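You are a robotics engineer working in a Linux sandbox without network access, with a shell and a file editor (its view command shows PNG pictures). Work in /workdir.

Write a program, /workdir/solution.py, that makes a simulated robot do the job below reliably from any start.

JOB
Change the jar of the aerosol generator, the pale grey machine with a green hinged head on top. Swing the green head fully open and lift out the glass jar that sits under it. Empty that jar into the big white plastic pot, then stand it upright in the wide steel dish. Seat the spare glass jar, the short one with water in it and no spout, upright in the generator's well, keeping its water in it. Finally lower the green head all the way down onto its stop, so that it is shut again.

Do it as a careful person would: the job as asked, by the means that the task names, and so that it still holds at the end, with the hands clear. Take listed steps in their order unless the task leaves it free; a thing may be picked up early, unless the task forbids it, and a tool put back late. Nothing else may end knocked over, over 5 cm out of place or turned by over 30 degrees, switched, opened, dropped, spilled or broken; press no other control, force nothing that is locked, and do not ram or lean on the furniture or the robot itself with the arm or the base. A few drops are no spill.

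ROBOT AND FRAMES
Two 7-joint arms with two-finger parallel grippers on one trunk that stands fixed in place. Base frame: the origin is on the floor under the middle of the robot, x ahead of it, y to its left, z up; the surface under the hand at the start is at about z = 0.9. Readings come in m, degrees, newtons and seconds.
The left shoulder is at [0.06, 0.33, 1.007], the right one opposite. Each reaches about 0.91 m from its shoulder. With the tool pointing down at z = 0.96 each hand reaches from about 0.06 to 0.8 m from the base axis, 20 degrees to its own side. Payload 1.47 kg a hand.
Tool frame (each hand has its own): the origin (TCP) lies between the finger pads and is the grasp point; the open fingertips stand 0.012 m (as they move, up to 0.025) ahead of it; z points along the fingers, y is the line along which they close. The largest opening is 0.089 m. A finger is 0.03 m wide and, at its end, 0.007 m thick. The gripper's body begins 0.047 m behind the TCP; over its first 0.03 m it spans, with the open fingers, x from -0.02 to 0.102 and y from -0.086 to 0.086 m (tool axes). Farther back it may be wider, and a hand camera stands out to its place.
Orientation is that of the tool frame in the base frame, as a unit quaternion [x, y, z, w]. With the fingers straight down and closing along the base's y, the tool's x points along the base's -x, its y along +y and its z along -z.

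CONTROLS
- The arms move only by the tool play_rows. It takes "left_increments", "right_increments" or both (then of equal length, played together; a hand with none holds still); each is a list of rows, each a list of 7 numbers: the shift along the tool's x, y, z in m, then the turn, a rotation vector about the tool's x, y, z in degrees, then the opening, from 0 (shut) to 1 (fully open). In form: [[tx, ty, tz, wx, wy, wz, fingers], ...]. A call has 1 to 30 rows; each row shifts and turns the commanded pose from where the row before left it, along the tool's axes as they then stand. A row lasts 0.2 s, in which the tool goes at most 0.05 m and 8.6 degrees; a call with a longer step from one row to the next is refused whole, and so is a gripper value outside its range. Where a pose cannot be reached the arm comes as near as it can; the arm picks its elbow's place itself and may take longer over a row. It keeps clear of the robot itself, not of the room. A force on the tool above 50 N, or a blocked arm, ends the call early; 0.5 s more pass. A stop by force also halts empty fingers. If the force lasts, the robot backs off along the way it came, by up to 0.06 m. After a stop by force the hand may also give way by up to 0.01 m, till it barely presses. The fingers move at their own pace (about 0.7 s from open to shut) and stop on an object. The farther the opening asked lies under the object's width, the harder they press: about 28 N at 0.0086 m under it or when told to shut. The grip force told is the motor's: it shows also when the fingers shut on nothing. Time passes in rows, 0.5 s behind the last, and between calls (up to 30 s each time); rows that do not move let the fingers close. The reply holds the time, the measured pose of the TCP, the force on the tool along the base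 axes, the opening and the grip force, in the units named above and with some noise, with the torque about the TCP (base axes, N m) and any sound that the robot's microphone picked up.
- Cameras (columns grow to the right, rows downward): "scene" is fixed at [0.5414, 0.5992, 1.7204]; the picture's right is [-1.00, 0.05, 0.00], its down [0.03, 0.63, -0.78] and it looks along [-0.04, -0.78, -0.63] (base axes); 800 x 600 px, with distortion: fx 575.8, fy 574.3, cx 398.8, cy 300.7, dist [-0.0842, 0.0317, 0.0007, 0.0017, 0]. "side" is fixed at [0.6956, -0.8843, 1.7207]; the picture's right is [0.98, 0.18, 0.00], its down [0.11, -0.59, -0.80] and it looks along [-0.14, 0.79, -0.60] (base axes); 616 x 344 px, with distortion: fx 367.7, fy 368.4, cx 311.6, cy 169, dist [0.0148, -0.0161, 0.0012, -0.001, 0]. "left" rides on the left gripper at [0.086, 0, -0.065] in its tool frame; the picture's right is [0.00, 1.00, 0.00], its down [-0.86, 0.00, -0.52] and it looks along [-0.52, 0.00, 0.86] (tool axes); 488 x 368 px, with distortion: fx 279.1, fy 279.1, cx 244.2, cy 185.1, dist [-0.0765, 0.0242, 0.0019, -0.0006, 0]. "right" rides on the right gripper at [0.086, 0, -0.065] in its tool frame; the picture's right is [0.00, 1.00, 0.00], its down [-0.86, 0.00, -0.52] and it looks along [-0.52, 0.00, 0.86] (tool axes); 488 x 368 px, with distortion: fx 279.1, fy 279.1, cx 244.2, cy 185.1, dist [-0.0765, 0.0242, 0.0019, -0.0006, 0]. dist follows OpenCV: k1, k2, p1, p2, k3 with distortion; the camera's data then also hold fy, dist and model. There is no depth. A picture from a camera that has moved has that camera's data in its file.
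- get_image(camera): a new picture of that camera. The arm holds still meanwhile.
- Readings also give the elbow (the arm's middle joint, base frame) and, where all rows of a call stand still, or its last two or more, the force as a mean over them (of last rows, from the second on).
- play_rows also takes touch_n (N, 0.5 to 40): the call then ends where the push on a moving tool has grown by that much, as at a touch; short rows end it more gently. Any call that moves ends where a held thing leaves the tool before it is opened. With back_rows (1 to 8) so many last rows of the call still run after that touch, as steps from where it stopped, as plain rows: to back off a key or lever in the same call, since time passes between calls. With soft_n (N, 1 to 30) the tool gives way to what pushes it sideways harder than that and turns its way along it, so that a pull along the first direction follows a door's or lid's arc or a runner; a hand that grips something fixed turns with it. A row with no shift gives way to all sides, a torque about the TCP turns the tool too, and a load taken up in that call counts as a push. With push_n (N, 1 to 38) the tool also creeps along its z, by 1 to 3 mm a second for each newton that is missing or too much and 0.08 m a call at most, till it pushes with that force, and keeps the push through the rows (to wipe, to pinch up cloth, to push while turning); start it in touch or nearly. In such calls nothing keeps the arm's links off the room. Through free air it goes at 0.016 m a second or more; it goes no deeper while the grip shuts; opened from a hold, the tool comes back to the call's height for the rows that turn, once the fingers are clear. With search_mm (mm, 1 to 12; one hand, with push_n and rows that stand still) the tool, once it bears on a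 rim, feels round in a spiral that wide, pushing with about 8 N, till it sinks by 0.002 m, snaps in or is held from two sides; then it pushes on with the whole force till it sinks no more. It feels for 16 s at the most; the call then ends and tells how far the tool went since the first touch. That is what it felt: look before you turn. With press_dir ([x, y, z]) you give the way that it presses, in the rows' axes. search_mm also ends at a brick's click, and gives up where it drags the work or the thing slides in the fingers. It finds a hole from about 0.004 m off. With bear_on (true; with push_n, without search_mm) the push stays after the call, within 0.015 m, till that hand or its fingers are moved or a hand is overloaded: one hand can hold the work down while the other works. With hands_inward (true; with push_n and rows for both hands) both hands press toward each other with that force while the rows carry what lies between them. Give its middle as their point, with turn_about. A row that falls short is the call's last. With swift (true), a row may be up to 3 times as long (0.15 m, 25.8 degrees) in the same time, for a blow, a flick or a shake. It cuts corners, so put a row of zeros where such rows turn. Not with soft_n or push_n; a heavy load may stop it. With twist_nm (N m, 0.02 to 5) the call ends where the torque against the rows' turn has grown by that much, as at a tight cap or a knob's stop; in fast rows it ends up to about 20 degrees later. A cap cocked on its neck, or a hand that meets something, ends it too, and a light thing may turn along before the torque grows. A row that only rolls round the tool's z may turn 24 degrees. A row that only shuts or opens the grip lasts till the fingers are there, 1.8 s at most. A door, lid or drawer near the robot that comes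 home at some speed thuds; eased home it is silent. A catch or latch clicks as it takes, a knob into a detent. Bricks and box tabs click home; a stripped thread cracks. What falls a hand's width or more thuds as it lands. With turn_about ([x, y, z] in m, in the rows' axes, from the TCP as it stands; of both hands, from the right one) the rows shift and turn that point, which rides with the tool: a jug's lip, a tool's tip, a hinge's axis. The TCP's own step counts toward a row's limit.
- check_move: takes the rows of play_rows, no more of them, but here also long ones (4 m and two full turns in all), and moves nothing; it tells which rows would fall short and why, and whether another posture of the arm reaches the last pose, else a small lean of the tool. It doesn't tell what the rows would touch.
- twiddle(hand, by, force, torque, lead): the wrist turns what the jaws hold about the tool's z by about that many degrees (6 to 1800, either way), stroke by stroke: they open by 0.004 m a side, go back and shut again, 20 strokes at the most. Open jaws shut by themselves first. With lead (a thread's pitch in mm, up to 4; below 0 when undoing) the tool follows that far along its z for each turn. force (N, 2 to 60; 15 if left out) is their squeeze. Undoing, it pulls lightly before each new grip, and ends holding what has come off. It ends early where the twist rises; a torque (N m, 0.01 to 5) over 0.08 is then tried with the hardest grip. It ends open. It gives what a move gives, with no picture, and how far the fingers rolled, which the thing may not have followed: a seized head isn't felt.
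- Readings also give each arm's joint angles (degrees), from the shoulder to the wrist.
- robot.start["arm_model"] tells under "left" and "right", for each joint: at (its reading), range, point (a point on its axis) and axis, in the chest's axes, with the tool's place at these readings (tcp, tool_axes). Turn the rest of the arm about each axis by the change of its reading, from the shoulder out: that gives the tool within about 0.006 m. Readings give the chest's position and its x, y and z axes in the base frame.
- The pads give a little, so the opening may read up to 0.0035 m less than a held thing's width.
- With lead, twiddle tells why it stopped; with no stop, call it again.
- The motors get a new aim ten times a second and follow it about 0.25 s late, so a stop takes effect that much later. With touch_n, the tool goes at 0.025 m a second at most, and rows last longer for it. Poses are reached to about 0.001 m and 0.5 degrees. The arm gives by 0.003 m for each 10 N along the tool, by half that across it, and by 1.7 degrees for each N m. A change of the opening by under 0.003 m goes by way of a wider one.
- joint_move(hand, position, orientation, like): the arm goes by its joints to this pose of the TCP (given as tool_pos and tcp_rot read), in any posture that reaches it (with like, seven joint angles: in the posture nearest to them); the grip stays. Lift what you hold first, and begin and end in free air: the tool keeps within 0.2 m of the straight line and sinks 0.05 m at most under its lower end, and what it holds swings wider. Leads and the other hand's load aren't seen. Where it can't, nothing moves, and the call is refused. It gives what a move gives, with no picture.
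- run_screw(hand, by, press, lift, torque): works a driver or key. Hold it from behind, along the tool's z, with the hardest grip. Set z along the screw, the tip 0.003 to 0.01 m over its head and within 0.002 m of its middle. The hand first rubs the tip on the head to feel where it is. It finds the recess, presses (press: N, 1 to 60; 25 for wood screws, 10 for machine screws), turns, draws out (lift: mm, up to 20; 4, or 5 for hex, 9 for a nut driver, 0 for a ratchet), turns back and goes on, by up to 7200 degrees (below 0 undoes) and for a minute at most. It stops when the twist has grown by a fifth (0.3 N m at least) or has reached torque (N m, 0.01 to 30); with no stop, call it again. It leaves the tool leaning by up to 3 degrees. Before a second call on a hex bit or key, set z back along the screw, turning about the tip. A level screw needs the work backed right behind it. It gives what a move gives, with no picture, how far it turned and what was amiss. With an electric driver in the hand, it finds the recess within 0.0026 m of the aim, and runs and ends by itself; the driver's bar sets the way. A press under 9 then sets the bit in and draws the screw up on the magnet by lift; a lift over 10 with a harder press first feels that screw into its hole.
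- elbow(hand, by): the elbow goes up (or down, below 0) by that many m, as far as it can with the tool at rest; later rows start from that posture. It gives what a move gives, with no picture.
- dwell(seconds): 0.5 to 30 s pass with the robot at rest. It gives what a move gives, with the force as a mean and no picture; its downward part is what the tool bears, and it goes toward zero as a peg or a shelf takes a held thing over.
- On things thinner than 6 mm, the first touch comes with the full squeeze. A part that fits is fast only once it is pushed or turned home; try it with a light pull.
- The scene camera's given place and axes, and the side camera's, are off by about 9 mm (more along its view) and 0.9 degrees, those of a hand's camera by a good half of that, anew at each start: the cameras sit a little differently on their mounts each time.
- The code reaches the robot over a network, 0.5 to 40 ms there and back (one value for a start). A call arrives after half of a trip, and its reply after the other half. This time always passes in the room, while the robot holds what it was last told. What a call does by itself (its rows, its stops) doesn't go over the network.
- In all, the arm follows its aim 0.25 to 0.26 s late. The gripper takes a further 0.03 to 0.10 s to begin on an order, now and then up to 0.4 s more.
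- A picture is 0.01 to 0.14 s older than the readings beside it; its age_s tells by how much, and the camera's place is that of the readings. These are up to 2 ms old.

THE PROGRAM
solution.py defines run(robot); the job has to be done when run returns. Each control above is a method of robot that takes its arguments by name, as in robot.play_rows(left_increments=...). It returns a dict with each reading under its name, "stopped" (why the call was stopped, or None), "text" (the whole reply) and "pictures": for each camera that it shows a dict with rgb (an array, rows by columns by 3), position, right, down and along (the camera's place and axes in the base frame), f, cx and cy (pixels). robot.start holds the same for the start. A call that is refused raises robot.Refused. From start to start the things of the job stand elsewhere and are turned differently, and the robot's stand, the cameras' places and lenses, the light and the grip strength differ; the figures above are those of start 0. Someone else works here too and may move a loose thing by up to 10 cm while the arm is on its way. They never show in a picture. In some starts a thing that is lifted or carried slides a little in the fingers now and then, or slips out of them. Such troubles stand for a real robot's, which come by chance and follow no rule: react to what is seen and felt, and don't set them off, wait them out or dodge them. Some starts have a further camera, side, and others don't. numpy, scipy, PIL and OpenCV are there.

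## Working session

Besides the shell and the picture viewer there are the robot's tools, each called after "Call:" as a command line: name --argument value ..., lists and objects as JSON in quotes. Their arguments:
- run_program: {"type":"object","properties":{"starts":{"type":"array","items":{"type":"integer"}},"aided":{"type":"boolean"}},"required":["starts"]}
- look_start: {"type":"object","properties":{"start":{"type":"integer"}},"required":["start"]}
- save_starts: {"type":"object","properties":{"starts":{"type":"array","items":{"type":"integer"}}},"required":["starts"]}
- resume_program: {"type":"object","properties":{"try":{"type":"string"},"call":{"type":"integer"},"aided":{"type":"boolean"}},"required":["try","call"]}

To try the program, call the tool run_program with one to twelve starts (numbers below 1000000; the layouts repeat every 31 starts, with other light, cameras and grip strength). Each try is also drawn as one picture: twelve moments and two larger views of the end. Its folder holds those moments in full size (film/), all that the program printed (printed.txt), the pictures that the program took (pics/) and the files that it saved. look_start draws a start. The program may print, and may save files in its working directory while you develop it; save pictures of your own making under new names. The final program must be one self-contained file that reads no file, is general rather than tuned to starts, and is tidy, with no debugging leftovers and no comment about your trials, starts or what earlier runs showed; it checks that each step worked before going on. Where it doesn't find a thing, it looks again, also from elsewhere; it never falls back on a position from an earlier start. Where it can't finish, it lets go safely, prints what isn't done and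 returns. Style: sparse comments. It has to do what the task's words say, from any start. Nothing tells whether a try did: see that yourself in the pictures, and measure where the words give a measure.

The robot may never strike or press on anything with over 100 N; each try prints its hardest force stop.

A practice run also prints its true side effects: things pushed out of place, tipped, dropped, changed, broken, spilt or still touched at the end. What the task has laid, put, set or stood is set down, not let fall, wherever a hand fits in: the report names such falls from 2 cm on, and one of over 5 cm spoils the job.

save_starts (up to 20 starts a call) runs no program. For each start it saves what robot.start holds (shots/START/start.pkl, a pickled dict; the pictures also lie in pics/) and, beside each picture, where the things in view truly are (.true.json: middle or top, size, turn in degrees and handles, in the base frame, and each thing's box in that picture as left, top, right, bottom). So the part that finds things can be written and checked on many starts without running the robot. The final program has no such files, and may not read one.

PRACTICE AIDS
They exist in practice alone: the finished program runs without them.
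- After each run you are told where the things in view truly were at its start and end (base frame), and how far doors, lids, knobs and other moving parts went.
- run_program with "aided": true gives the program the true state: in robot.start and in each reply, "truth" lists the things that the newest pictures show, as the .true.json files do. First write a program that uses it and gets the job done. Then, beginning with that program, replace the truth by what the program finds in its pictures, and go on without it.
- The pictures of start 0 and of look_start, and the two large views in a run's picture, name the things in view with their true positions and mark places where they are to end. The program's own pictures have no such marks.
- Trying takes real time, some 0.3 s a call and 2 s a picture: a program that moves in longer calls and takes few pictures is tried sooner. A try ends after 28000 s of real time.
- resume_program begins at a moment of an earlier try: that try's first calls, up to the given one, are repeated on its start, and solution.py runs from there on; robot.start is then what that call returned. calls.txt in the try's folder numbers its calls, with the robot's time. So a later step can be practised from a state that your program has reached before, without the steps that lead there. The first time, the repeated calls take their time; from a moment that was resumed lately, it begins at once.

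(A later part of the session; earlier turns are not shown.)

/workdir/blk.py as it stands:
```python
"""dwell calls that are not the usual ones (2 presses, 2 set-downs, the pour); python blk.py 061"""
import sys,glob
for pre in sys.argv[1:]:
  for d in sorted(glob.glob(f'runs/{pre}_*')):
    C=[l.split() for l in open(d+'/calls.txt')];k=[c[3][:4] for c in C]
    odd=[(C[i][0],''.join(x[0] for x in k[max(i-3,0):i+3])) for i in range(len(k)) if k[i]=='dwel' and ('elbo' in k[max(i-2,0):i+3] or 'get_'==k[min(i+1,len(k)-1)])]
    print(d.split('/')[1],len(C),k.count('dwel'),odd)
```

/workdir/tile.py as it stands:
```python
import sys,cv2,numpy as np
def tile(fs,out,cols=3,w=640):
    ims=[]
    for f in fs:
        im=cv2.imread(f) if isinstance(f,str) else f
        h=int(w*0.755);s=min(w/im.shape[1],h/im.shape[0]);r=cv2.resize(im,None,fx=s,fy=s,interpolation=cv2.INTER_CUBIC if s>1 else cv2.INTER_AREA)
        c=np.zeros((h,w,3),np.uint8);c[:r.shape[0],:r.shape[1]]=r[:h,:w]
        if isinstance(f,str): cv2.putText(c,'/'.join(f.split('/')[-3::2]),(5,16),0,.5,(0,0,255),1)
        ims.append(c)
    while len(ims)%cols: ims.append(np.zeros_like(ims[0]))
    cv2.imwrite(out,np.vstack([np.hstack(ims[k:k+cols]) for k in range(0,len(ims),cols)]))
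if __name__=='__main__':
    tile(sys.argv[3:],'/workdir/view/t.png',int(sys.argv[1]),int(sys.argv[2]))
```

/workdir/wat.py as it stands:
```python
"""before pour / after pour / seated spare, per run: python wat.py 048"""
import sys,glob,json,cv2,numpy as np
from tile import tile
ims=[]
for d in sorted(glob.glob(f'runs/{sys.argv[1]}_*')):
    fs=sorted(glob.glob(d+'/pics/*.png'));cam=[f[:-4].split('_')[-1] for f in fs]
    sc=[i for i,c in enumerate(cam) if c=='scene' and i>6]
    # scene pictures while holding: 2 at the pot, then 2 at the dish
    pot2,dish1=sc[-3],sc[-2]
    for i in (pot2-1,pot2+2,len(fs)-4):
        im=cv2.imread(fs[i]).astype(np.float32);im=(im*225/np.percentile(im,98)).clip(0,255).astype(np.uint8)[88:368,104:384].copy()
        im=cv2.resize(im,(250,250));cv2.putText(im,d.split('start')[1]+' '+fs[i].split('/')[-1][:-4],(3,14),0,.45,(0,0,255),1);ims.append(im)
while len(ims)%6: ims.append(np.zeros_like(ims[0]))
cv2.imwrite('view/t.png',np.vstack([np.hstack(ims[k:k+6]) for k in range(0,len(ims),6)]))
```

Call:
run_program --starts '[1063,1064,1065,1066,1067,1068,1091,1093]'

```text
start 1063: the program ran to its end; ended at 366 s after 190 calls; force stops 0; side effects: none; picture: runs/070_start1063/film.png
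truly, at the start (base frame, m): generator head middle [0.774, 0.11, 1.091], turned to -0.0 degrees (shut 0.0, open 100.0); generator jar middle [0.755, 0.11, 1.039], turned -90.0 degrees; waste water pot middle [0.402, -0.241, 0.965], turned -108.0 degrees; steel parts dish middle [0.324, 0.129, 0.921], turned -143.0 degrees; spare jar middle [0.464, 0.51, 0.939], turned 96.0 degrees; well of the generator top [0.755, 0.11, 1.0], turned -90.0 degrees; absolute filter middle [0.545, -0.36, 0.95], turned -86.0 degrees; clogged filter middle [0.57, -0.27, 0.95], turned -77.0 degrees; coarse filter middle [0.565, -0.455, 0.95], turned -99.0 degrees; memory card middle [0.53, -0.18, 0.902], turned -78.0 degrees
truly, at the end (base frame, m): generator head middle [0.774, 0.11, 1.091], turned to -0.0 degrees (shut 0.0, open 100.0); generator jar middle [0.324, 0.13, 0.953], turned 116.0 degrees; waste water pot middle [0.402, -0.241, 0.965], turned -108.0 degrees; steel parts dish middle [0.324, 0.129, 0.921], turned -143.0 degrees; spare jar middle [0.756, 0.108, 1.039], turned 113.0 degrees; well of the generator top [0.755, 0.11, 1.0], turned -90.0 degrees
truly, parts that move: generator head turns from 0 (shut) to 100 (open) degrees: -0 at the start, -0 to 100 on the way, -0 at the end; cleaner spray trigger turns from 0 (shut) to 20 (open) degrees: -0 at the start, -0 to -0 on the way, -0 at the end; generator switch turns from -12 (shut) to 12 (open) degrees: -12 at the start, -12 to -12 on the way, -12 at the end; fan speed dial turns from -120 (shut) to 120 (open) degrees: -120 at the start, -120 to -120 on the way, -120 at the end; fan switch turns from -12 (shut) to 12 (open) degrees: -12 at the start, -12 to -12 on the way, -12 at the end; lab balance tare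 button slides from 0 (shut) to 2 (open) mm: -0 at the start, -0 to -0 on the way, -0 at the end; lab oven heat dial turns from 0 (shut) to 270 (open) degrees: 0 at the start, 0 to 0 on the way, 0 at the end; lab balance side door slides from 0 (shut) to 108 (open) mm: 0 at the start, 0 to 0 on the way, 0 at the end

start 1064: the program ran to its end; ended at 341 s after 190 calls; force stops 0; side effects: none; picture: runs/070_start1064/film.png
truly, at the start (base frame, m): generator head middle [0.824, -0.14, 1.091], turned to -0.0 degrees (shut 0.0, open 100.0); generator jar middle [0.805, -0.14, 1.039], turned -90.0 degrees; waste water pot middle [0.421, -0.45, 0.965], turned -166.0 degrees; steel parts dish middle [0.364, -0.153, 0.921], turned 38.0 degrees; spare jar middle [0.508, 0.241, 0.939], turned -170.0 degrees; well of the generator top [0.805, -0.14, 1.0], turned -90.0 degrees; weighing dish middle [0.58, 0.365, 0.912], turned -90.0 degrees; salt pot middle [0.62, 0.26, 0.93], turned -90.0 degrees; beaker middle [0.6, 0.15, 0.947], turned -90.0 degrees
truly, at the end (base frame, m): generator head middle [0.824, -0.14, 1.091], turned to -0.0 degrees (shut 0.0, open 100.0); generator jar middle [0.367, -0.151, 0.953], turned -121.0 degrees; waste water pot middle [0.421, -0.45, 0.965], turned -166.0 degrees; steel parts dish middle [0.364, -0.153, 0.921], turned 38.0 degrees; spare jar middle [0.804, -0.14, 1.039], turned 137.0 degrees; well of the generator top [0.805, -0.14, 1.0], turned -90.0 degrees
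truly, parts that move: generator head turns from 0 (shut) to 100 (open) degrees: -0 at the start, -0 to 100 on the way, -0 at the end; cleaner spray trigger turns from 0 (shut) to 20 (open) degrees: -0 at the start, -0 to -0 on the way, -0 at the end; fan speed dial turns from -120 (shut) to 120 (open) degrees: -120 at the start, -120 to -120 on the way, -120 at the end; fan switch turns from -12 (shut) to 12 (open) degrees: -12 at the start, -12 to -12 on the way, -12 at the end; generator switch turns from -12 (shut) to 12 (open) degrees: -12 at the start, -12 to -12 on the way, -12 at the end; lab balance tare button slides from 0 (shut) to 2 (open) mm: -0 at the start, -0 to -0 on the way, -0 at the end; lab balance side door slides from 0 (shut) to 108 (open) mm: 0 at the start, 0 to 0 on the way, 0 at the end

start 1065: the program ran to its end; ended at 347 s after 189 calls; force stops 0; side effects: none; picture: runs/070_start1065/film.png
truly, at the start (base frame, m): generator head middle [0.824, 0.16, 1.091], turned to -0.0 degrees (shut 0.0, open 100.0); generator jar middle [0.805, 0.16, 1.039], turned -90.0 degrees; waste water pot middle [0.43, -0.139, 0.965], turned -159.0 degrees; steel parts dish middle [0.341, 0.105, 0.921], turned -2.0 degrees; spare jar middle [0.41, 0.338, 0.939], turned -59.0 degrees; well of the generator top [0.805, 0.16, 1.0], turned -90.0 degrees; absolute filter middle [0.595, -0.31, 0.95], turned -86.0 degrees; coarse filter middle [0.615, -0.405, 0.95], turned -99.0 degrees; clogged filter middle [0.62, -0.22, 0.95], turned -77.0 degrees
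truly, at the end (base frame, m): generator head middle [0.824, 0.16, 1.091], turned to -0.0 degrees (shut 0.0, open 100.0); generator jar middle [0.34, 0.105, 0.953], turned -44.0 degrees; waste water pot middle [0.43, -0.139, 0.965], turned -159.0 degrees; steel parts dish middle [0.341, 0.105, 0.921], turned -2.0 degrees; spare jar middle [0.804, 0.161, 1.039], turned -122.0 degrees; well of the generator top [0.805, 0.16, 1.0], turned -90.0 degrees
truly, parts that move: generator head turns from 0 (shut) to 100 (open) degrees: -0 at the start, -0 to 100 on the way, -0 at the end; cleaner spray trigger turns from 0 (shut) to 20 (open) degrees: -0 at the start, -0 to -0 on the way, -0 at the end; lab balance side door slides from 0 (shut) to 108 (open) mm: 0 at the start, 0 to 0 on the way, 0 at the end; generator switch turns from -12 (shut) to 12 (open) degrees: -12 at the start, -12 to -12 on the way, -12 at the end; fan speed dial turns from -120 (shut) to 120 (open) degrees: -120 at the start, -120 to -120 on the way, -120 at the end; fan switch turns from -12 (shut) to 12 (open) degrees: -12 at the start, -12 to -12 on the way, -12 at the end

start 1066: the program ran to its end; ended at 351 s after 189 calls; force stops 0; side effects: none; picture: runs/070_start1066/film.png
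truly, at the start (base frame, m): generator head middle [0.824, 0.16, 1.091], turned to -0.0 degrees (shut 0.0, open 100.0); generator jar middle [0.805, 0.16, 1.039], turned -90.0 degrees; waste water pot middle [0.338, -0.129, 0.965], turned 99.0 degrees; steel parts dish middle [0.348, 0.171, 0.921], turned 157.0 degrees; spare jar middle [0.576, 0.358, 0.939], turned 94.0 degrees; well of the generator top [0.805, 0.16, 1.0], turned -90.0 degrees; absolute filter middle [0.595, -0.31, 0.95], turned -86.0 degrees; coarse filter middle [0.615, -0.405, 0.95], turned -99.0 degrees; clogged filter middle [0.62, -0.22, 0.95], turned -77.0 degrees
truly, at the end (base frame, m): generator head middle [0.824, 0.16, 1.091], turned to -0.0 degrees (shut 0.0, open 100.0); generator jar middle [0.348, 0.17, 0.953], turned 140.0 degrees; waste water pot middle [0.338, -0.129, 0.965], turned 99.0 degrees; steel parts dish middle [0.348, 0.171, 0.921], turned 157.0 degrees; spare jar middle [0.806, 0.16, 1.039], turned 50.0 degrees; well of the generator top [0.805, 0.16, 1.0], turned -90.0 degrees
truly, parts that move: generator head turns from 0 (shut) to 100 (open) degrees: -0 at the start, -0 to 100 on the way, -0 at the end; cleaner spray trigger turns from 0 (shut) to 20 (open) degrees: -0 at the start, -0 to -0 on the way, -0 at the end; generator switch turns from -12 (shut) to 12 (open) degrees: -12 at the start, -12 to -12 on the way, -12 at the end; fan speed dial turns from -120 (shut) to 120 (open) degrees: -120 at the start, -120 to -120 on the way, -120 at the end; fan switch turns from -12 (shut) to 12 (open) degrees: -12 at the start, -12 to -12 on the way, -12 at the end

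start 1067: the program ran to its end; ended at 374 s after 189 calls; force stops 0; side effects: none; picture: runs/070_start1067/film.png
truly, at the start (base frame, m): generator head middle [0.724, 0.11, 1.091], turned to -0.0 degrees (shut 0.0, open 100.0); generator jar middle [0.705, 0.11, 1.039], turned -90.0 degrees; waste water pot middle [0.23, -0.03, 0.965], turned 102.0 degrees; steel parts dish middle [0.225, 0.299, 0.921], turned -90.0 degrees; spare jar middle [0.318, 0.125, 0.939], turned -122.0 degrees; well of the generator top [0.705, 0.11, 1.0], turned -90.0 degrees; absolute filter middle [0.495, -0.36, 0.95], turned -86.0 degrees; clogged filter middle [0.52, -0.27, 0.95], turned -77.0 degrees; coarse filter middle [0.515, -0.455, 0.95], turned -99.0 degrees; memory card middle [0.48, -0.18, 0.902], turned -78.0 degrees; fan speed dial middle [0.648, -0.262, 0.962], turned to -120.0 degrees (shut -120.0, open 120.0); memory card middle [0.57, -0.165, 0.902], turned -107.0 degrees
truly, at the end (base frame, m): generator head middle [0.724, 0.11, 1.091], turned to -0.0 degrees (shut 0.0, open 100.0); generator jar middle [0.226, 0.3, 0.953], turned 145.0 degrees; waste water pot middle [0.23, -0.03, 0.965], turned 102.0 degrees; steel parts dish middle [0.225, 0.299, 0.921], turned -90.0 degrees; spare jar middle [0.705, 0.108, 1.039], turned -27.0 degrees; well of the generator top [0.705, 0.11, 1.0], turned -90.0 degrees
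truly, parts that move: generator head turns from 0 (shut) to 100 (open) degrees: -0 at the start, -0 to 100 on the way, -0 at the end; fan speed dial turns from -120 (shut) to 120 (open) degrees: -120 at the start, -120 to -120 on the way, -120 at the end; cleaner spray trigger turns from 0 (shut) to 20 (open) degrees: -0 at the start, -0 to -0 on the way, -0 at the end; lab balance side door slides from 0 (shut) to 108 (open) mm: 0 at the start, 0 to 0 on the way, 0 at the end; lab balance tare button slides from 0 (shut) to 2 (open) mm: -0 at the start, -0 to -0 on the way, -0 at the end; generator switch turns from -12 (shut) to 12 (open) degrees: -12 at the start, -12 to -12 on the way, -12 at the end; fan switch turns from -12 (shut) to 12 (open) degrees: -12 at the start, -12 to -12 on the way, -12 at the end

start 1068: the program ran to its end; ended at 379 s after 197 calls; force stops 0; side effects: none; picture: runs/070_start1068/film.png
truly, at the start (base frame, m): generator head middle [0.724, -0.14, 1.091], turned to -0.0 degrees (shut 0.0, open 100.0); generator jar middle [0.705, -0.14, 1.039], turned -90.0 degrees; waste water pot middle [0.237, -0.42, 0.965], turned -147.0 degrees; steel parts dish middle [0.33, -0.073, 0.921], turned -12.0 degrees; spare jar middle [0.242, 0.076, 0.939], turned 59.0 degrees; well of the generator top [0.705, -0.14, 1.0], turned -90.0 degrees; weighing dish middle [0.48, 0.365, 0.912], turned -90.0 degrees; salt pot middle [0.52, 0.26, 0.93], turned -90.0 degrees; beaker middle [0.5, 0.15, 0.947], turned -90.0 degrees; cleaner spray trigger middle [0.713, 0.23, 1.125], turned to -0.0 degrees (shut 0.0, open 20.0); stirring spoon middle [0.54, 0.51, 0.907], turned -83.0 degrees; lab balance tare button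 middle [0.662, 0.38, 0.961], slid to -0.0 (shut 0.0, open 0.002)
truly, at the end (base frame, m): generator head middle [0.724, -0.14, 1.091], turned to -0.0 degrees (shut 0.0, open 100.0); generator jar middle [0.326, -0.069, 0.953], turned -141.0 degrees; waste water pot middle [0.237, -0.42, 0.965], turned -147.0 degrees; steel parts dish middle [0.33, -0.073, 0.921], turned -12.0 degrees; spare jar middle [0.703, -0.141, 1.039], turned 141.0 degrees; well of the generator top [0.705, -0.14, 1.0], turned -90.0 degrees; lab oven door middle [0.527, 0.831, 1.255], turned to 0.0 degrees (shut 0.0, open 110.0)
truly, parts that move: generator head turns from 0 (shut) to 100 (open) degrees: -0 at the start, -0 to 100 on the way, -0 at the end; cleaner spray trigger turns from 0 (shut) to 20 (open) degrees: -0 at the start, -0 to -0 on the way, -0 at the end; lab balance tare button slides from 0 (shut) to 2 (open) mm: -0 at the start, -0 to -0 on the way, -0 at the end; lab oven door turns from 0 (shut) to 110 (open) degrees: 0 at the start, 0 to 0 on the way, 0 at the end; lab oven heat dial turns from 0 (shut) to 270 (open) degrees: 0 at the start, 0 to 0 on the way, 0 at the end; lab balance side door slides from 0 (shut) to 108 (open) mm: 0 at the start, 0 to 0 on the way, 0 at the end; generator switch turns from -12 (shut) to 12 (open) degrees: -12 at the start, -12 to -12 on the way, -12 at the end; fan speed dial turns from -120 (shut) to 120 (open) degrees: -120 at the start, -120 to -120 on the way, -120 at the end

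start 1091: the program ran to its end; ended at 347 s after 189 calls; force stops 0; side effects: none; picture: runs/070_start1091/film.png
truly, at the start (base frame, m): generator head middle [0.724, -0.24, 1.091], turned to -0.0 degrees (shut 0.0, open 100.0); generator jar middle [0.705, -0.24, 1.039], turned -90.0 degrees; waste water pot middle [0.313, -0.592, 0.965], turned 169.0 degrees; steel parts dish middle [0.292, -0.285, 0.921], turned -72.0 degrees; spare jar middle [0.304, 0.023, 0.939], turned 88.0 degrees; well of the generator top [0.705, -0.24, 1.0], turned -90.0 degrees; weighing dish middle [0.48, 0.265, 0.912], turned -90.0 degrees; stirring spoon middle [0.54, 0.41, 0.907], turned -83.0 degrees; lab balance tare button middle [0.661, 0.28, 0.961], slid to -0.0 (shut 0.0, open 0.002); cleaner spray trigger middle [0.713, 0.13, 1.125], turned to -0.0 degrees (shut 0.0, open 20.0); salt pot middle [0.52, 0.16, 0.93], turned -90.0 degrees; lab oven heat dial middle [0.509, 0.575, 0.972], turned to 0.0 degrees (shut 0.0, open 270.0); lab balance side door middle [0.78, 0.238, 1.092], slid to 0.0 (shut 0.0, open 0.108); beaker middle [0.5, 0.05, 0.947], turned -90.0 degrees; lab oven door middle [0.527, 0.731, 1.255], turned to 0.0 degrees (shut 0.0, open 110.0); balance pan middle [0.782, 0.34, 0.993], turned -90.0 degrees
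truly, at the end (base frame, m): generator head middle [0.724, -0.24, 1.091], turned to -0.0 degrees (shut 0.0, open 100.0); generator jar middle [0.292, -0.283, 0.953], turned -150.0 degrees; waste water pot middle [0.313, -0.592, 0.965], turned 169.0 degrees; steel parts dish middle [0.292, -0.285, 0.921], turned -72.0 degrees; spare jar middle [0.704, -0.24, 1.039], turned 6.0 degrees; well of the generator top [0.705, -0.24, 1.0], turned -90.0 degrees; lab oven door middle [0.527, 0.731, 1.255], turned to 0.0 degrees (shut 0.0, open 110.0)
truly, parts that move: generator head turns from 0 (shut) to 100 (open) degrees: -0 at the start, -0 to 100 on the way, -0 at the end; lab balance tare button slides from 0 (shut) to 2 (open) mm: -0 at the start, -0 to -0 on the way, -0 at the end; cleaner spray trigger turns from 0 (shut) to 20 (open) degrees: -0 at the start, -0 to -0 on the way, -0 at the end; lab oven heat dial turns from 0 (shut) to 270 (open) degrees: 0 at the start, 0 to 0 on the way, 0 at the end; lab balance side door slides from 0 (shut) to 108 (open) mm: 0 at the start, 0 to 0 on the way, 0 at the end; lab oven door turns from 0 (shut) to 110 (open) degrees: 0 at the start, 0 to 0 on the way, 0 at the end; generator switch turns from -12 (shut) to 12 (open) degrees: -12 at the start, -12 to -12 on the way, -12 at the end; fan speed dial turns from -120 (shut) to 120 (open) degrees: -120 at the start, -120 to -120 on the way, -120 at the end

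start 1093: the program ran to its end; ended at 354 s after 190 calls; force stops 0; side effects: none; picture: runs/070_start1093/film.png
truly, at the start (base frame, m): generator head middle [0.724, -0.04, 1.091], turned to -0.0 degrees (shut 0.0, open 100.0); generator jar middle [0.705, -0.04, 1.039], turned -90.0 degrees; waste water pot middle [0.233, -0.448, 0.965], turned -3.0 degrees; steel parts dish middle [0.251, 0.062, 0.921], turned 95.0 degrees; spare jar middle [0.535, 0.117, 0.939], turned -167.0 degrees; well of the generator top [0.705, -0.04, 1.0], turned -90.0 degrees
truly, at the end (base frame, m): generator head middle [0.724, -0.04, 1.091], turned to -0.0 degrees (shut 0.0, open 100.0); generator jar middle [0.252, 0.062, 0.953], turned -23.0 degrees; waste water pot middle [0.233, -0.448, 0.965], turned -3.0 degrees; steel parts dish middle [0.251, 0.062, 0.921], turned 95.0 degrees; spare jar middle [0.706, -0.04, 1.039], turned 171.0 degrees; well of the generator top [0.705, -0.04, 1.0], turned -90.0 degrees
truly, parts that move: generator head turns from 0 (shut) to 100 (open) degrees: -0 at the start, -0 to 100 on the way, -0 at the end; cleaner spray trigger turns from 0 (shut) to 20 (open) degrees: -0 at the start, -0 to -0 on the way, -0 at the end; lab balance side door slides from 0 (shut) to 108 (open) mm: 0 at the start, 0 to 0 on the way, 0 at the end; lab balance tare button slides from 0 (shut) to 2 (open) mm: -0 at the start, -0 to -0 on the way, -0 at the end; generator switch turns from -12 (shut) to 12 (open) degrees: -12 at the start, -12 to -12 on the way, -12 at the end; fan speed dial turns from -120 (shut) to 120 (open) degrees: -120 at the start, -120 to -120 on the way, -120 at the end; fan switch turns from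 -12 (shut) to 12 (open) degrees: -12 at the start, -12 to -12 on the way, -12 at the end
```

```bash
cd /workdir; cat runs/070*/printed.txt | head -20; python blk.py 070; python wat.py 070
```

```text
070_start1063 190 9 [('6', 'pepdpe'), ('32', 'egpdpe'), ('36', 'pepdpd'), ('38', 'pdpdgp')]
070_start1064 190 8 [('14', 'pdpdgp'), ('56', 'egpdpe')]
070_start1065 189 10 [('6', 'pepdpe'), ('32', 'egpdpe'), ('36', 'pepdpd'), ('38', 'pdpdgp'), ('56', 'egpdpe')]
070_start1066 189 9 [('6', 'pepdpe'), ('32', 'egpdpe'), ('36', 'pepdpd'), ('38', 'pdpdgp')]
070_start1067 189 8 [('6', 'pepdpe'), ('36', 'pepdpd'), ('38', 'pdpdgp')]
070_start1068 197 6 [('14', 'pepdgp')]
070_start1091 189 10 [('6', 'pepdpe'), ('12', 'ggpdpe'), ('48', 'pepdgp'), ('53', 'pepdgp'), ('56', 'dgpdpe')]
070_start1093 190 8 [('6', 'pepdpe'), ('14', 'pepdgp'), ('38', 'pepdgp')]
```

View /workdir/view/t.png

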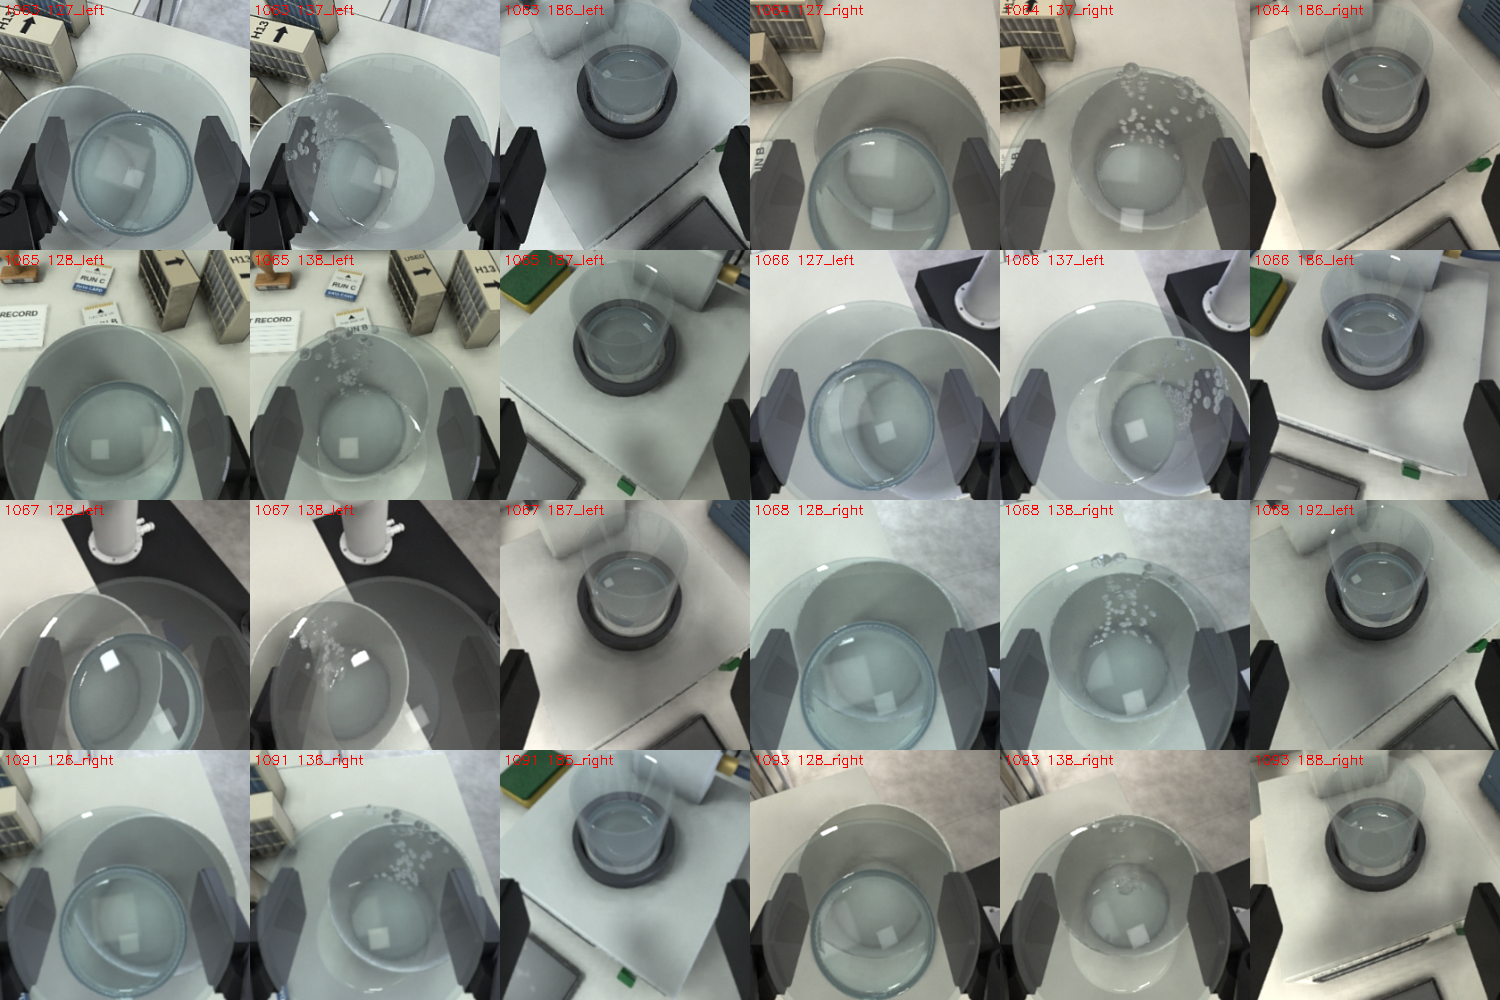

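Call:
run_program --starts '[1069,1070,1071,1072,1073,1074,1075,1076]'

```text
start 1069: the program ran to its end; ended at 376 s after 193 calls; force stops 0; side effects: none; picture: runs/071_start1069/film.png
truly, at the start (base frame, m): generator head middle [0.724, 0.16, 1.091], turned to -0.0 degrees (shut 0.0, open 100.0); generator jar middle [0.705, 0.16, 1.039], turned -90.0 degrees; waste water pot middle [0.332, -0.142, 0.965], turned 101.0 degrees; steel parts dish middle [0.246, 0.108, 0.921], turned 164.0 degrees; spare jar middle [0.273, 0.496, 0.939], turned -145.0 degrees; well of the generator top [0.705, 0.16, 1.0], turned -90.0 degrees; absolute filter middle [0.495, -0.31, 0.95], turned -86.0 degrees; coarse filter middle [0.515, -0.405, 0.95], turned -99.0 degrees; clogged filter middle [0.52, -0.22, 0.95], turned -77.0 degrees; memory card middle [0.48, -0.13, 0.902], turned -78.0 degrees; fan speed dial middle [0.648, -0.212, 0.962], turned to -120.0 degrees (shut -120.0, open 120.0)
truly, at the end (base frame, m): generator head middle [0.724, 0.16, 1.091], turned to -0.0 degrees (shut 0.0, open 100.0); generator jar middle [0.243, 0.11, 0.953], turned 115.0 degrees; waste water pot middle [0.332, -0.142, 0.965], turned 101.0 degrees; steel parts dish middle [0.246, 0.108, 0.921], turned 164.0 degrees; spare jar middle [0.706, 0.16, 1.039], turned -119.0 degrees; well of the generator top [0.705, 0.16, 1.0], turned -90.0 degrees
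truly, parts that move: generator head turns from 0 (shut) to 100 (open) degrees: -0 at the start, -0 to 100 on the way, -0 at the end; fan speed dial turns from -120 (shut) to 120 (open) degrees: -120 at the start, -120 to -120 on the way, -120 at the end; cleaner spray trigger turns from 0 (shut) to 20 (open) degrees: -0 at the start, -0 to -0 on the way, -0 at the end; generator switch turns from -12 (shut) to 12 (open) degrees: -12 at the start, -12 to -12 on the way, -12 at the end; fan switch turns from -12 (shut) to 12 (open) degrees: -12 at the start, -12 to -12 on the way, -12 at the end; lab balance tare button slides from 0 (shut) to 2 (open) mm: -0 at the start, -0 to -0 on the way, -0 at the end

start 1070: the program ran to its end; ended at 354 s after 189 calls; force stops 0; side effects: none; picture: runs/071_start1070/film.png
truly, at the start (base frame, m): generator head middle [0.774, 0.11, 1.091], turned to -0.0 degrees (shut 0.0, open 100.0); generator jar middle [0.755, 0.11, 1.039], turned -90.0 degrees; waste water pot middle [0.276, -0.061, 0.965], turned -96.0 degrees; steel parts dish middle [0.303, 0.18, 0.921], turned 1.0 degrees; spare jar middle [0.29, 0.441, 0.939], turned 28.0 degrees; well of the generator top [0.755, 0.11, 1.0], turned -90.0 degrees; absolute filter middle [0.545, -0.36, 0.95], turned -86.0 degrees; clogged filter middle [0.57, -0.27, 0.95], turned -77.0 degrees; coarse filter middle [0.565, -0.455, 0.95], turned -99.0 degrees; memory card middle [0.53, -0.18, 0.902], turned -78.0 degrees
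truly, at the end (base frame, m): generator head middle [0.774, 0.11, 1.091], turned to -0.0 degrees (shut 0.0, open 100.0); generator jar middle [0.305, 0.181, 0.953], turned 132.0 degrees; waste water pot middle [0.276, -0.061, 0.965], turned -96.0 degrees; steel parts dish middle [0.303, 0.18, 0.921], turned 1.0 degrees; spare jar middle [0.757, 0.11, 1.039], turned 70.0 degrees; well of the generator top [0.755, 0.11, 1.0], turned -90.0 degrees
truly, parts that move: generator head turns from 0 (shut) to 100 (open) degrees: -0 at the start, -0 to 100 on the way, -0 at the end; cleaner spray trigger turns from 0 (shut) to 20 (open) degrees: -0 at the start, -0 to -0 on the way, -0 at the end; generator switch turns from -12 (shut) to 12 (open) degrees: -12 at the start, -12 to -12 on the way, -12 at the end; fan speed dial turns from -120 (shut) to 120 (open) degrees: -120 at the start, -120 to -120 on the way, -120 at the end; fan switch turns from -12 (shut) to 12 (open) degrees: -12 at the start, -12 to -12 on the way, -12 at the end; lab balance tare button slides from 0 (shut) to 2 (open) mm: -0 at the start, -0 to -0 on the way, -0 at the end

start 1071: the program ran to its end; ended at 368 s after 190 calls; force stops 0; side effects: none; picture: runs/071_start1071/film.png
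truly, at the start (base frame, m): generator head middle [0.724, 0.16, 1.091], turned to -0.0 degrees (shut 0.0, open 100.0); generator jar middle [0.705, 0.16, 1.039], turned -90.0 degrees; waste water pot middle [0.353, -0.146, 0.965], turned -50.0 degrees; steel parts dish middle [0.315, 0.094, 0.921], turned 28.0 degrees; spare jar middle [0.47, 0.334, 0.939], turned 69.0 degrees; well of the generator top [0.705, 0.16, 1.0], turned -90.0 degrees; absolute filter middle [0.495, -0.31, 0.95], turned -86.0 degrees; coarse filter middle [0.515, -0.405, 0.95], turned -99.0 degrees; clogged filter middle [0.52, -0.22, 0.95], turned -77.0 degrees; memory card middle [0.48, -0.13, 0.902], turned -78.0 degrees; fan speed dial middle [0.648, -0.212, 0.962], turned to -120.0 degrees (shut -120.0, open 120.0)
truly, at the end (base frame, m): generator head middle [0.724, 0.16, 1.091], turned to -0.0 degrees (shut 0.0, open 100.0); generator jar middle [0.315, 0.092, 0.953], turned 129.0 degrees; waste water pot middle [0.353, -0.146, 0.965], turned -50.0 degrees; steel parts dish middle [0.315, 0.094, 0.921], turned 28.0 degrees; spare jar middle [0.706, 0.16, 1.039], turned 46.0 degrees; well of the generator top [0.705, 0.16, 1.0], turned -90.0 degrees
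truly, parts that move: generator head turns from 0 (shut) to 100 (open) degrees: -0 at the start, -0 to 100 on the way, -0 at the end; fan speed dial turns from -120 (shut) to 120 (open) degrees: -120 at the start, -120 to -120 on the way, -120 at the end; cleaner spray trigger turns from 0 (shut) to 20 (open) degrees: -0 at the start, -0 to -0 on the way, -0 at the end; generator switch turns from -12 (shut) to 12 (open) degrees: -12 at the start, -12 to -12 on the way, -12 at the end; fan switch turns from -12 (shut) to 12 (open) degrees: -12 at the start, -12 to -12 on the way, -12 at the end

start 1072: the program ran to its end; ended at 352 s after 189 calls; force stops 0; side effects: none; picture: runs/071_start1072/film.png
truly, at the start (base frame, m): generator head middle [0.774, 0.06, 1.091], turned to -0.0 degrees (shut 0.0, open 100.0); generator jar middle [0.755, 0.06, 1.039], turned -90.0 degrees; waste water pot middle [0.384, -0.393, 0.965], turned -13.0 degrees; steel parts dish middle [0.378, -0.132, 0.921], turned 121.0 degrees; spare jar middle [0.302, 0.25, 0.939], turned 23.0 degrees; well of the generator top [0.755, 0.06, 1.0], turned -90.0 degrees; absolute filter middle [0.545, -0.41, 0.95], turned -86.0 degrees; clogged filter middle [0.57, -0.32, 0.95], turned -77.0 degrees; memory card middle [0.53, -0.23, 0.902], turned -78.0 degrees; coarse filter middle [0.565, -0.505, 0.95], turned -99.0 degrees
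truly, at the end (base frame, m): generator head middle [0.774, 0.06, 1.091], turned to -0.0 degrees (shut 0.0, open 100.0); generator jar middle [0.378, -0.132, 0.953], turned -113.0 degrees; waste water pot middle [0.384, -0.393, 0.965], turned -13.0 degrees; steel parts dish middle [0.378, -0.132, 0.921], turned 121.0 degrees; spare jar middle [0.755, 0.059, 1.039], turned -17.0 degrees; well of the generator top [0.755, 0.06, 1.0], turned -90.0 degrees
truly, parts that move: generator head turns from 0 (shut) to 100 (open) degrees: -0 at the start, -0 to 100 on the way, -0 at the end; cleaner spray trigger turns from 0 (shut) to 20 (open) degrees: -0 at the start, -0 to -0 on the way, -0 at the end; generator switch turns from -12 (shut) to 12 (open) degrees: -12 at the start, -12 to -12 on the way, -12 at the end; fan speed dial turns from -120 (shut) to 120 (open) degrees: -120 at the start, -120 to -120 on the way, -120 at the end; fan switch turns from -12 (shut) to 12 (open) degrees: -12 at the start, -12 to -12 on the way, -12 at the end; lab balance side door slides from 0 (shut) to 108 (open) mm: 0 at the start, 0 to 0 on the way, 0 at the end

start 1073: the program ran to its end; ended at 387 s after 198 calls; force stops 0; side effects: none; picture: runs/071_start1073/film.png
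truly, at the start (base frame, m): generator head middle [0.724, -0.14, 1.091], turned to -0.0 degrees (shut 0.0, open 100.0); generator jar middle [0.705, -0.14, 1.039], turned -90.0 degrees; waste water pot middle [0.286, -0.578, 0.965], turned -106.0 degrees; steel parts dish middle [0.248, -0.005, 0.921], turned -91.0 degrees; spare jar middle [0.304, -0.178, 0.939], turned -142.0 degrees; well of the generator top [0.705, -0.14, 1.0], turned -90.0 degrees; weighing dish middle [0.48, 0.365, 0.912], turned -90.0 degrees; salt pot middle [0.52, 0.26, 0.93], turned -90.0 degrees; beaker middle [0.5, 0.15, 0.947], turned -90.0 degrees; cleaner spray trigger middle [0.713, 0.23, 1.125], turned to -0.0 degrees (shut 0.0, open 20.0); stirring spoon middle [0.54, 0.51, 0.907], turned -83.0 degrees; lab balance tare button middle [0.662, 0.38, 0.961], slid to -0.0 (shut 0.0, open 0.002)
truly, at the end (base frame, m): generator head middle [0.724, -0.14, 1.091], turned to -0.0 degrees (shut 0.0, open 100.0); generator jar middle [0.248, -0.005, 0.953], turned -28.0 degrees; waste water pot middle [0.286, -0.578, 0.965], turned -106.0 degrees; steel parts dish middle [0.248, -0.005, 0.921], turned -91.0 degrees; spare jar middle [0.706, -0.14, 1.039], turned -42.0 degrees; well of the generator top [0.705, -0.14, 1.0], turned -90.0 degrees; lab oven door middle [0.527, 0.831, 1.255], turned to 0.0 degrees (shut 0.0, open 110.0)
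truly, parts that move: generator head turns from 0 (shut) to 100 (open) degrees: -0 at the start, -0 to 100 on the way, -0 at the end; cleaner spray trigger turns from 0 (shut) to 20 (open) degrees: -0 at the start, -0 to -0 on the way, -0 at the end; lab balance tare button slides from 0 (shut) to 2 (open) mm: -0 at the start, -0 to -0 on the way, -0 at the end; lab oven door turns from 0 (shut) to 110 (open) degrees: 0 at the start, 0 to 0 on the way, 0 at the end; lab oven heat dial turns from 0 (shut) to 270 (open) degrees: 0 at the start, 0 to 0 on the way, 0 at the end; lab balance side door slides from 0 (shut) to 108 (open) mm: 0 at the start, 0 to 0 on the way, 0 at the end; generator switch turns from -12 (shut) to 12 (open) degrees: -12 at the start, -12 to -12 on the way, -12 at the end; fan speed dial turns from -120 (shut) to 120 (open) degrees: -120 at the start, -120 to -120 on the way, -120 at the end

start 1074: the program ran to its end; ended at 368 s after 189 calls; force stops 0; side effects: none; picture: runs/071_start1074/film.png
truly, at the start (base frame, m): generator head middle [0.724, -0.14, 1.091], turned to -0.0 degrees (shut 0.0, open 100.0); generator jar middle [0.705, -0.14, 1.039], turned -90.0 degrees; waste water pot middle [0.237, -0.58, 0.965], turned 21.0 degrees; steel parts dish middle [0.271, -0.153, 0.921], turned -109.0 degrees; spare jar middle [0.265, 0.168, 0.939], turned -61.0 degrees; well of the generator top [0.705, -0.14, 1.0], turned -90.0 degrees; cleaner spray trigger middle [0.713, 0.23, 1.125], turned to -0.0 degrees (shut 0.0, open 20.0); salt pot middle [0.52, 0.26, 0.93], turned -90.0 degrees; weighing dish middle [0.48, 0.365, 0.912], turned -90.0 degrees; beaker middle [0.5, 0.15, 0.947], turned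 -90.0 degrees; lab balance tare button middle [0.661, 0.38, 0.961], slid to -0.0 (shut 0.0, open 0.002); lab balance side door middle [0.78, 0.339, 1.092], slid to 0.0 (shut 0.0, open 0.108); stirring spoon middle [0.54, 0.51, 0.907], turned -83.0 degrees; flask of salt water middle [0.64, 0.14, 0.972], turned -90.0 degrees; cleaner spray middle [0.75, 0.23, 1.035], turned 0.0 degrees; balance pan middle [0.782, 0.44, 0.993], turned -90.0 degrees
truly, at the end (base frame, m): generator head middle [0.724, -0.14, 1.091], turned to -0.0 degrees (shut 0.0, open 100.0); generator jar middle [0.274, -0.153, 0.953], turned -135.0 degrees; waste water pot middle [0.237, -0.58, 0.965], turned 21.0 degrees; steel parts dish middle [0.271, -0.153, 0.921], turned -109.0 degrees; spare jar middle [0.706, -0.14, 1.039], turned -172.0 degrees; well of the generator top [0.705, -0.14, 1.0], turned -90.0 degrees; lab oven door middle [0.526, 0.832, 1.255], turned to 0.0 degrees (shut 0.0, open 110.0)
truly, parts that move: generator head turns from 0 (shut) to 100 (open) degrees: -0 at the start, -0 to 100 on the way, -0 at the end; cleaner spray trigger turns from 0 (shut) to 20 (open) degrees: -0 at the start, -0 to -0 on the way, -0 at the end; lab balance tare button slides from 0 (shut) to 2 (open) mm: -0 at the start, -0 to -0 on the way, -0 at the end; lab balance side door slides from 0 (shut) to 108 (open) mm: 0 at the start, 0 to 0 on the way, 0 at the end; lab oven door turns from 0 (shut) to 110 (open) degrees: 0 at the start, 0 to 0 on the way, 0 at the end; lab oven heat dial turns from 0 (shut) to 270 (open) degrees: 0 at the start, 0 to 0 on the way, 0 at the end; generator switch turns from -12 (shut) to 12 (open) degrees: -12 at the start, -12 to -12 on the way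, -12 at the end; fan speed dial turns from -120 (shut) to 120 (open) degrees: -120 at the start, -120 to -120 on the way, -120 at the end

start 1075: the program ran to its end; ended at 368 s after 200 calls; force stops 0; side effects: none; picture: runs/071_start1075/film.png
truly, at the start (base frame, m): generator head middle [0.724, 0.06, 1.091], turned to -0.0 degrees (shut 0.0, open 100.0); generator jar middle [0.705, 0.06, 1.039], turned -90.0 degrees; waste water pot middle [0.263, -0.147, 0.965], turned 62.0 degrees; steel parts dish middle [0.241, 0.063, 0.921], turned 81.0 degrees; spare jar middle [0.215, 0.263, 0.939], turned 134.0 degrees; well of the generator top [0.705, 0.06, 1.0], turned -90.0 degrees; absolute filter middle [0.495, -0.41, 0.95], turned -86.0 degrees; clogged filter middle [0.52, -0.32, 0.95], turned -77.0 degrees; memory card middle [0.48, -0.23, 0.902], turned -78.0 degrees; coarse filter middle [0.515, -0.505, 0.95], turned -99.0 degrees; fan speed dial middle [0.648, -0.312, 0.962], turned to -120.0 degrees (shut -120.0, open 120.0); memory card middle [0.57, -0.215, 0.902], turned -107.0 degrees; test record card middle [0.48, -0.08, 0.901], turned -90.0 degrees
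truly, at the end (base frame, m): generator head middle [0.724, 0.06, 1.091], turned to -0.0 degrees (shut 0.0, open 100.0); generator jar middle [0.238, 0.065, 0.953], turned 128.0 degrees; waste water pot middle [0.263, -0.147, 0.965], turned 62.0 degrees; steel parts dish middle [0.241, 0.063, 0.921], turned 81.0 degrees; spare jar middle [0.704, 0.058, 1.039], turned -111.0 degrees; well of the generator top [0.705, 0.06, 1.0], turned -90.0 degrees
truly, parts that move: generator head turns from 0 (shut) to 100 (open) degrees: -0 at the start, -0 to 100 on the way, -0 at the end; fan speed dial turns from -120 (shut) to 120 (open) degrees: -120 at the start, -120 to -120 on the way, -120 at the end; cleaner spray trigger turns from 0 (shut) to 20 (open) degrees: -0 at the start, -0 to -0 on the way, -0 at the end; lab balance side door slides from 0 (shut) to 108 (open) mm: 0 at the start, 0 to 0 on the way, 0 at the end; lab balance tare button slides from 0 (shut) to 2 (open) mm: -0 at the start, -0 to -0 on the way, -0 at the end; generator switch turns from -12 (shut) to 12 (open) degrees: -12 at the start, -12 to -12 on the way, -12 at the end; fan switch turns from -12 (shut) to 12 (open) degrees: -12 at the start, -12 to -12 on the way, -12 at the end

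start 1076: the program ran to its end; ended at 390 s after 209 calls; force stops 0; side effects: none; picture: runs/071_start1076/film.png
truly, at the start (base frame, m): generator head middle [0.724, -0.34, 1.091], turned to -0.0 degrees (shut 0.0, open 100.0); generator jar middle [0.705, -0.34, 1.039], turned -90.0 degrees; waste water pot middle [0.329, -0.556, 0.965], turned -162.0 degrees; steel parts dish middle [0.323, -0.278, 0.921], turned 117.0 degrees; spare jar middle [0.254, -0.056, 0.939], turned 53.0 degrees; well of the generator top [0.705, -0.34, 1.0], turned -90.0 degrees; lab oven heat dial middle [0.509, 0.475, 0.972], turned to 0.0 degrees (shut 0.0, open 270.0); lab oven door middle [0.527, 0.631, 1.255], turned to 0.0 degrees (shut 0.0, open 110.0); stirring spoon middle [0.54, 0.31, 0.907], turned -83.0 degrees; weighing dish middle [0.48, 0.165, 0.912], turned -90.0 degrees; lab balance tare button middle [0.661, 0.18, 0.961], slid to -0.0 (shut 0.0, open 0.002); salt pot middle [0.52, 0.06, 0.93], turned -90.0 degrees; lab balance side door middle [0.78, 0.138, 1.092], slid to 0.0 (shut 0.0, open 0.108); cleaner spray trigger middle [0.713, 0.03, 1.125], turned to -0.0 degrees (shut 0.0, open 20.0); balance pan middle [0.782, 0.24, 0.993], turned -90.0 degrees; lab balance middle [0.755, 0.24, 1.055], turned -90.0 degrees
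truly, at the end (base frame, m): generator head middle [0.724, -0.34, 1.091], turned to -0.0 degrees (shut 0.0, open 100.0); generator jar middle [0.324, -0.278, 0.953], turned -135.0 degrees; waste water pot middle [0.329, -0.556, 0.965], turned -162.0 degrees; steel parts dish middle [0.323, -0.278, 0.921], turned 117.0 degrees; spare jar middle [0.705, -0.34, 1.039], turned -63.0 degrees; well of the generator top [0.705, -0.34, 1.0], turned -90.0 degrees; lab oven door middle [0.527, 0.631, 1.255], turned to 0.0 degrees (shut 0.0, open 110.0)
truly, parts that move: generator head turns from 0 (shut) to 100 (open) degrees: -0 at the start, -0 to 100 on the way, -0 at the end; lab oven heat dial turns from 0 (shut) to 270 (open) degrees: 0 at the start, 0 to 0 on the way, 0 at the end; lab oven door turns from 0 (shut) to 110 (open) degrees: 0 at the start, 0 to 0 on the way, 0 at the end; lab balance tare button slides from 0 (shut) to 2 (open) mm: -0 at the start, -0 to -0 on the way, -0 at the end; lab balance side door slides from 0 (shut) to 108 (open) mm: 0 at the start, 0 to 0 on the way, 0 at the end; cleaner spray trigger turns from 0 (shut) to 20 (open) degrees: -0 at the start, -0 to -0 on the way, -0 at the end; fan speed dial turns from -120 (shut) to 120 (open) degrees: -120 at the start, -120 to -120 on the way, -120 at the end; fan switch turns from -12 (shut) to 12 (open) degrees: -12 at the start, -12 to -12 on the way, -12 at the end
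```

```bash
cd /workdir; cat runs/071*/printed.txt | head -20; python blk.py 071; for s in 1075 1076 1073; do awk '{printf "%s", substr($4,1,1)}' runs/071_start$s/calls.txt; echo; done; python wat.py 071
```

```text
071_start1069 193 8 [('6', 'pepdpe'), ('36', 'pepdpd'), ('38', 'pdpdgp')]
071_start1070 189 7 [('6', 'pepdpe'), ('38', 'pepdgp')]
071_start1071 190 8 [('6', 'pepdpe'), ('36', 'pepdpd'), ('38', 'pdpdgp')]
071_start1072 189 7 [('12', 'ggpdpe'), ('38', 'pepdgp')]
071_start1073 198 7 [('6', 'pepdpe'), ('14', 'pepdgp')]
071_start1074 189 7 [('6', 'pepdpe'), ('14', 'pepdgp')]
071_start1075 200 8 [('6', 'pepdpe'), ('12', 'ggpdpe'), ('38', 'pepdgp')]
071_start1076 209 9 [('53', 'pdpdgp'), ('56', 'dgpdpe')]
pepepdpeggpdpegpepegpepegpepegpepepepdgpepegpepegpepegpepepepegpgpppppppppppppdpppgpepepgpgppgpgpgpegggpgggppegggpgggpppdppggpegggppgggppdppgppepepgpgppgpgpgpeggpgppdppgppepegpgppppppppppppppdpppgpepe
pepepepeggpepegpepegpepegpepegpepepepegpepegpepegpdpdgpdpepepegpgppppppppppppdpppgpepepgpgppgpgpgpegggpgggpppdppggpegggppgggppdppgppepepgpgppgpgppdppgppepepgpgppgpgpgpeggpgppdppgppepegpgppppppppppppppdpppgpepe
pepepdpeggpepdgpepegpepegpepegpepepepegpepegpepegpepegpepepepegpgpppppppppppppdpppgpepepgpgppgpgpgpegggpgggpppdppggpegggppgggppdppgppepepepepgpgppgpgpgpeggpgppdppgppepepepegpgppppppppppppppdpppgpepe
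```

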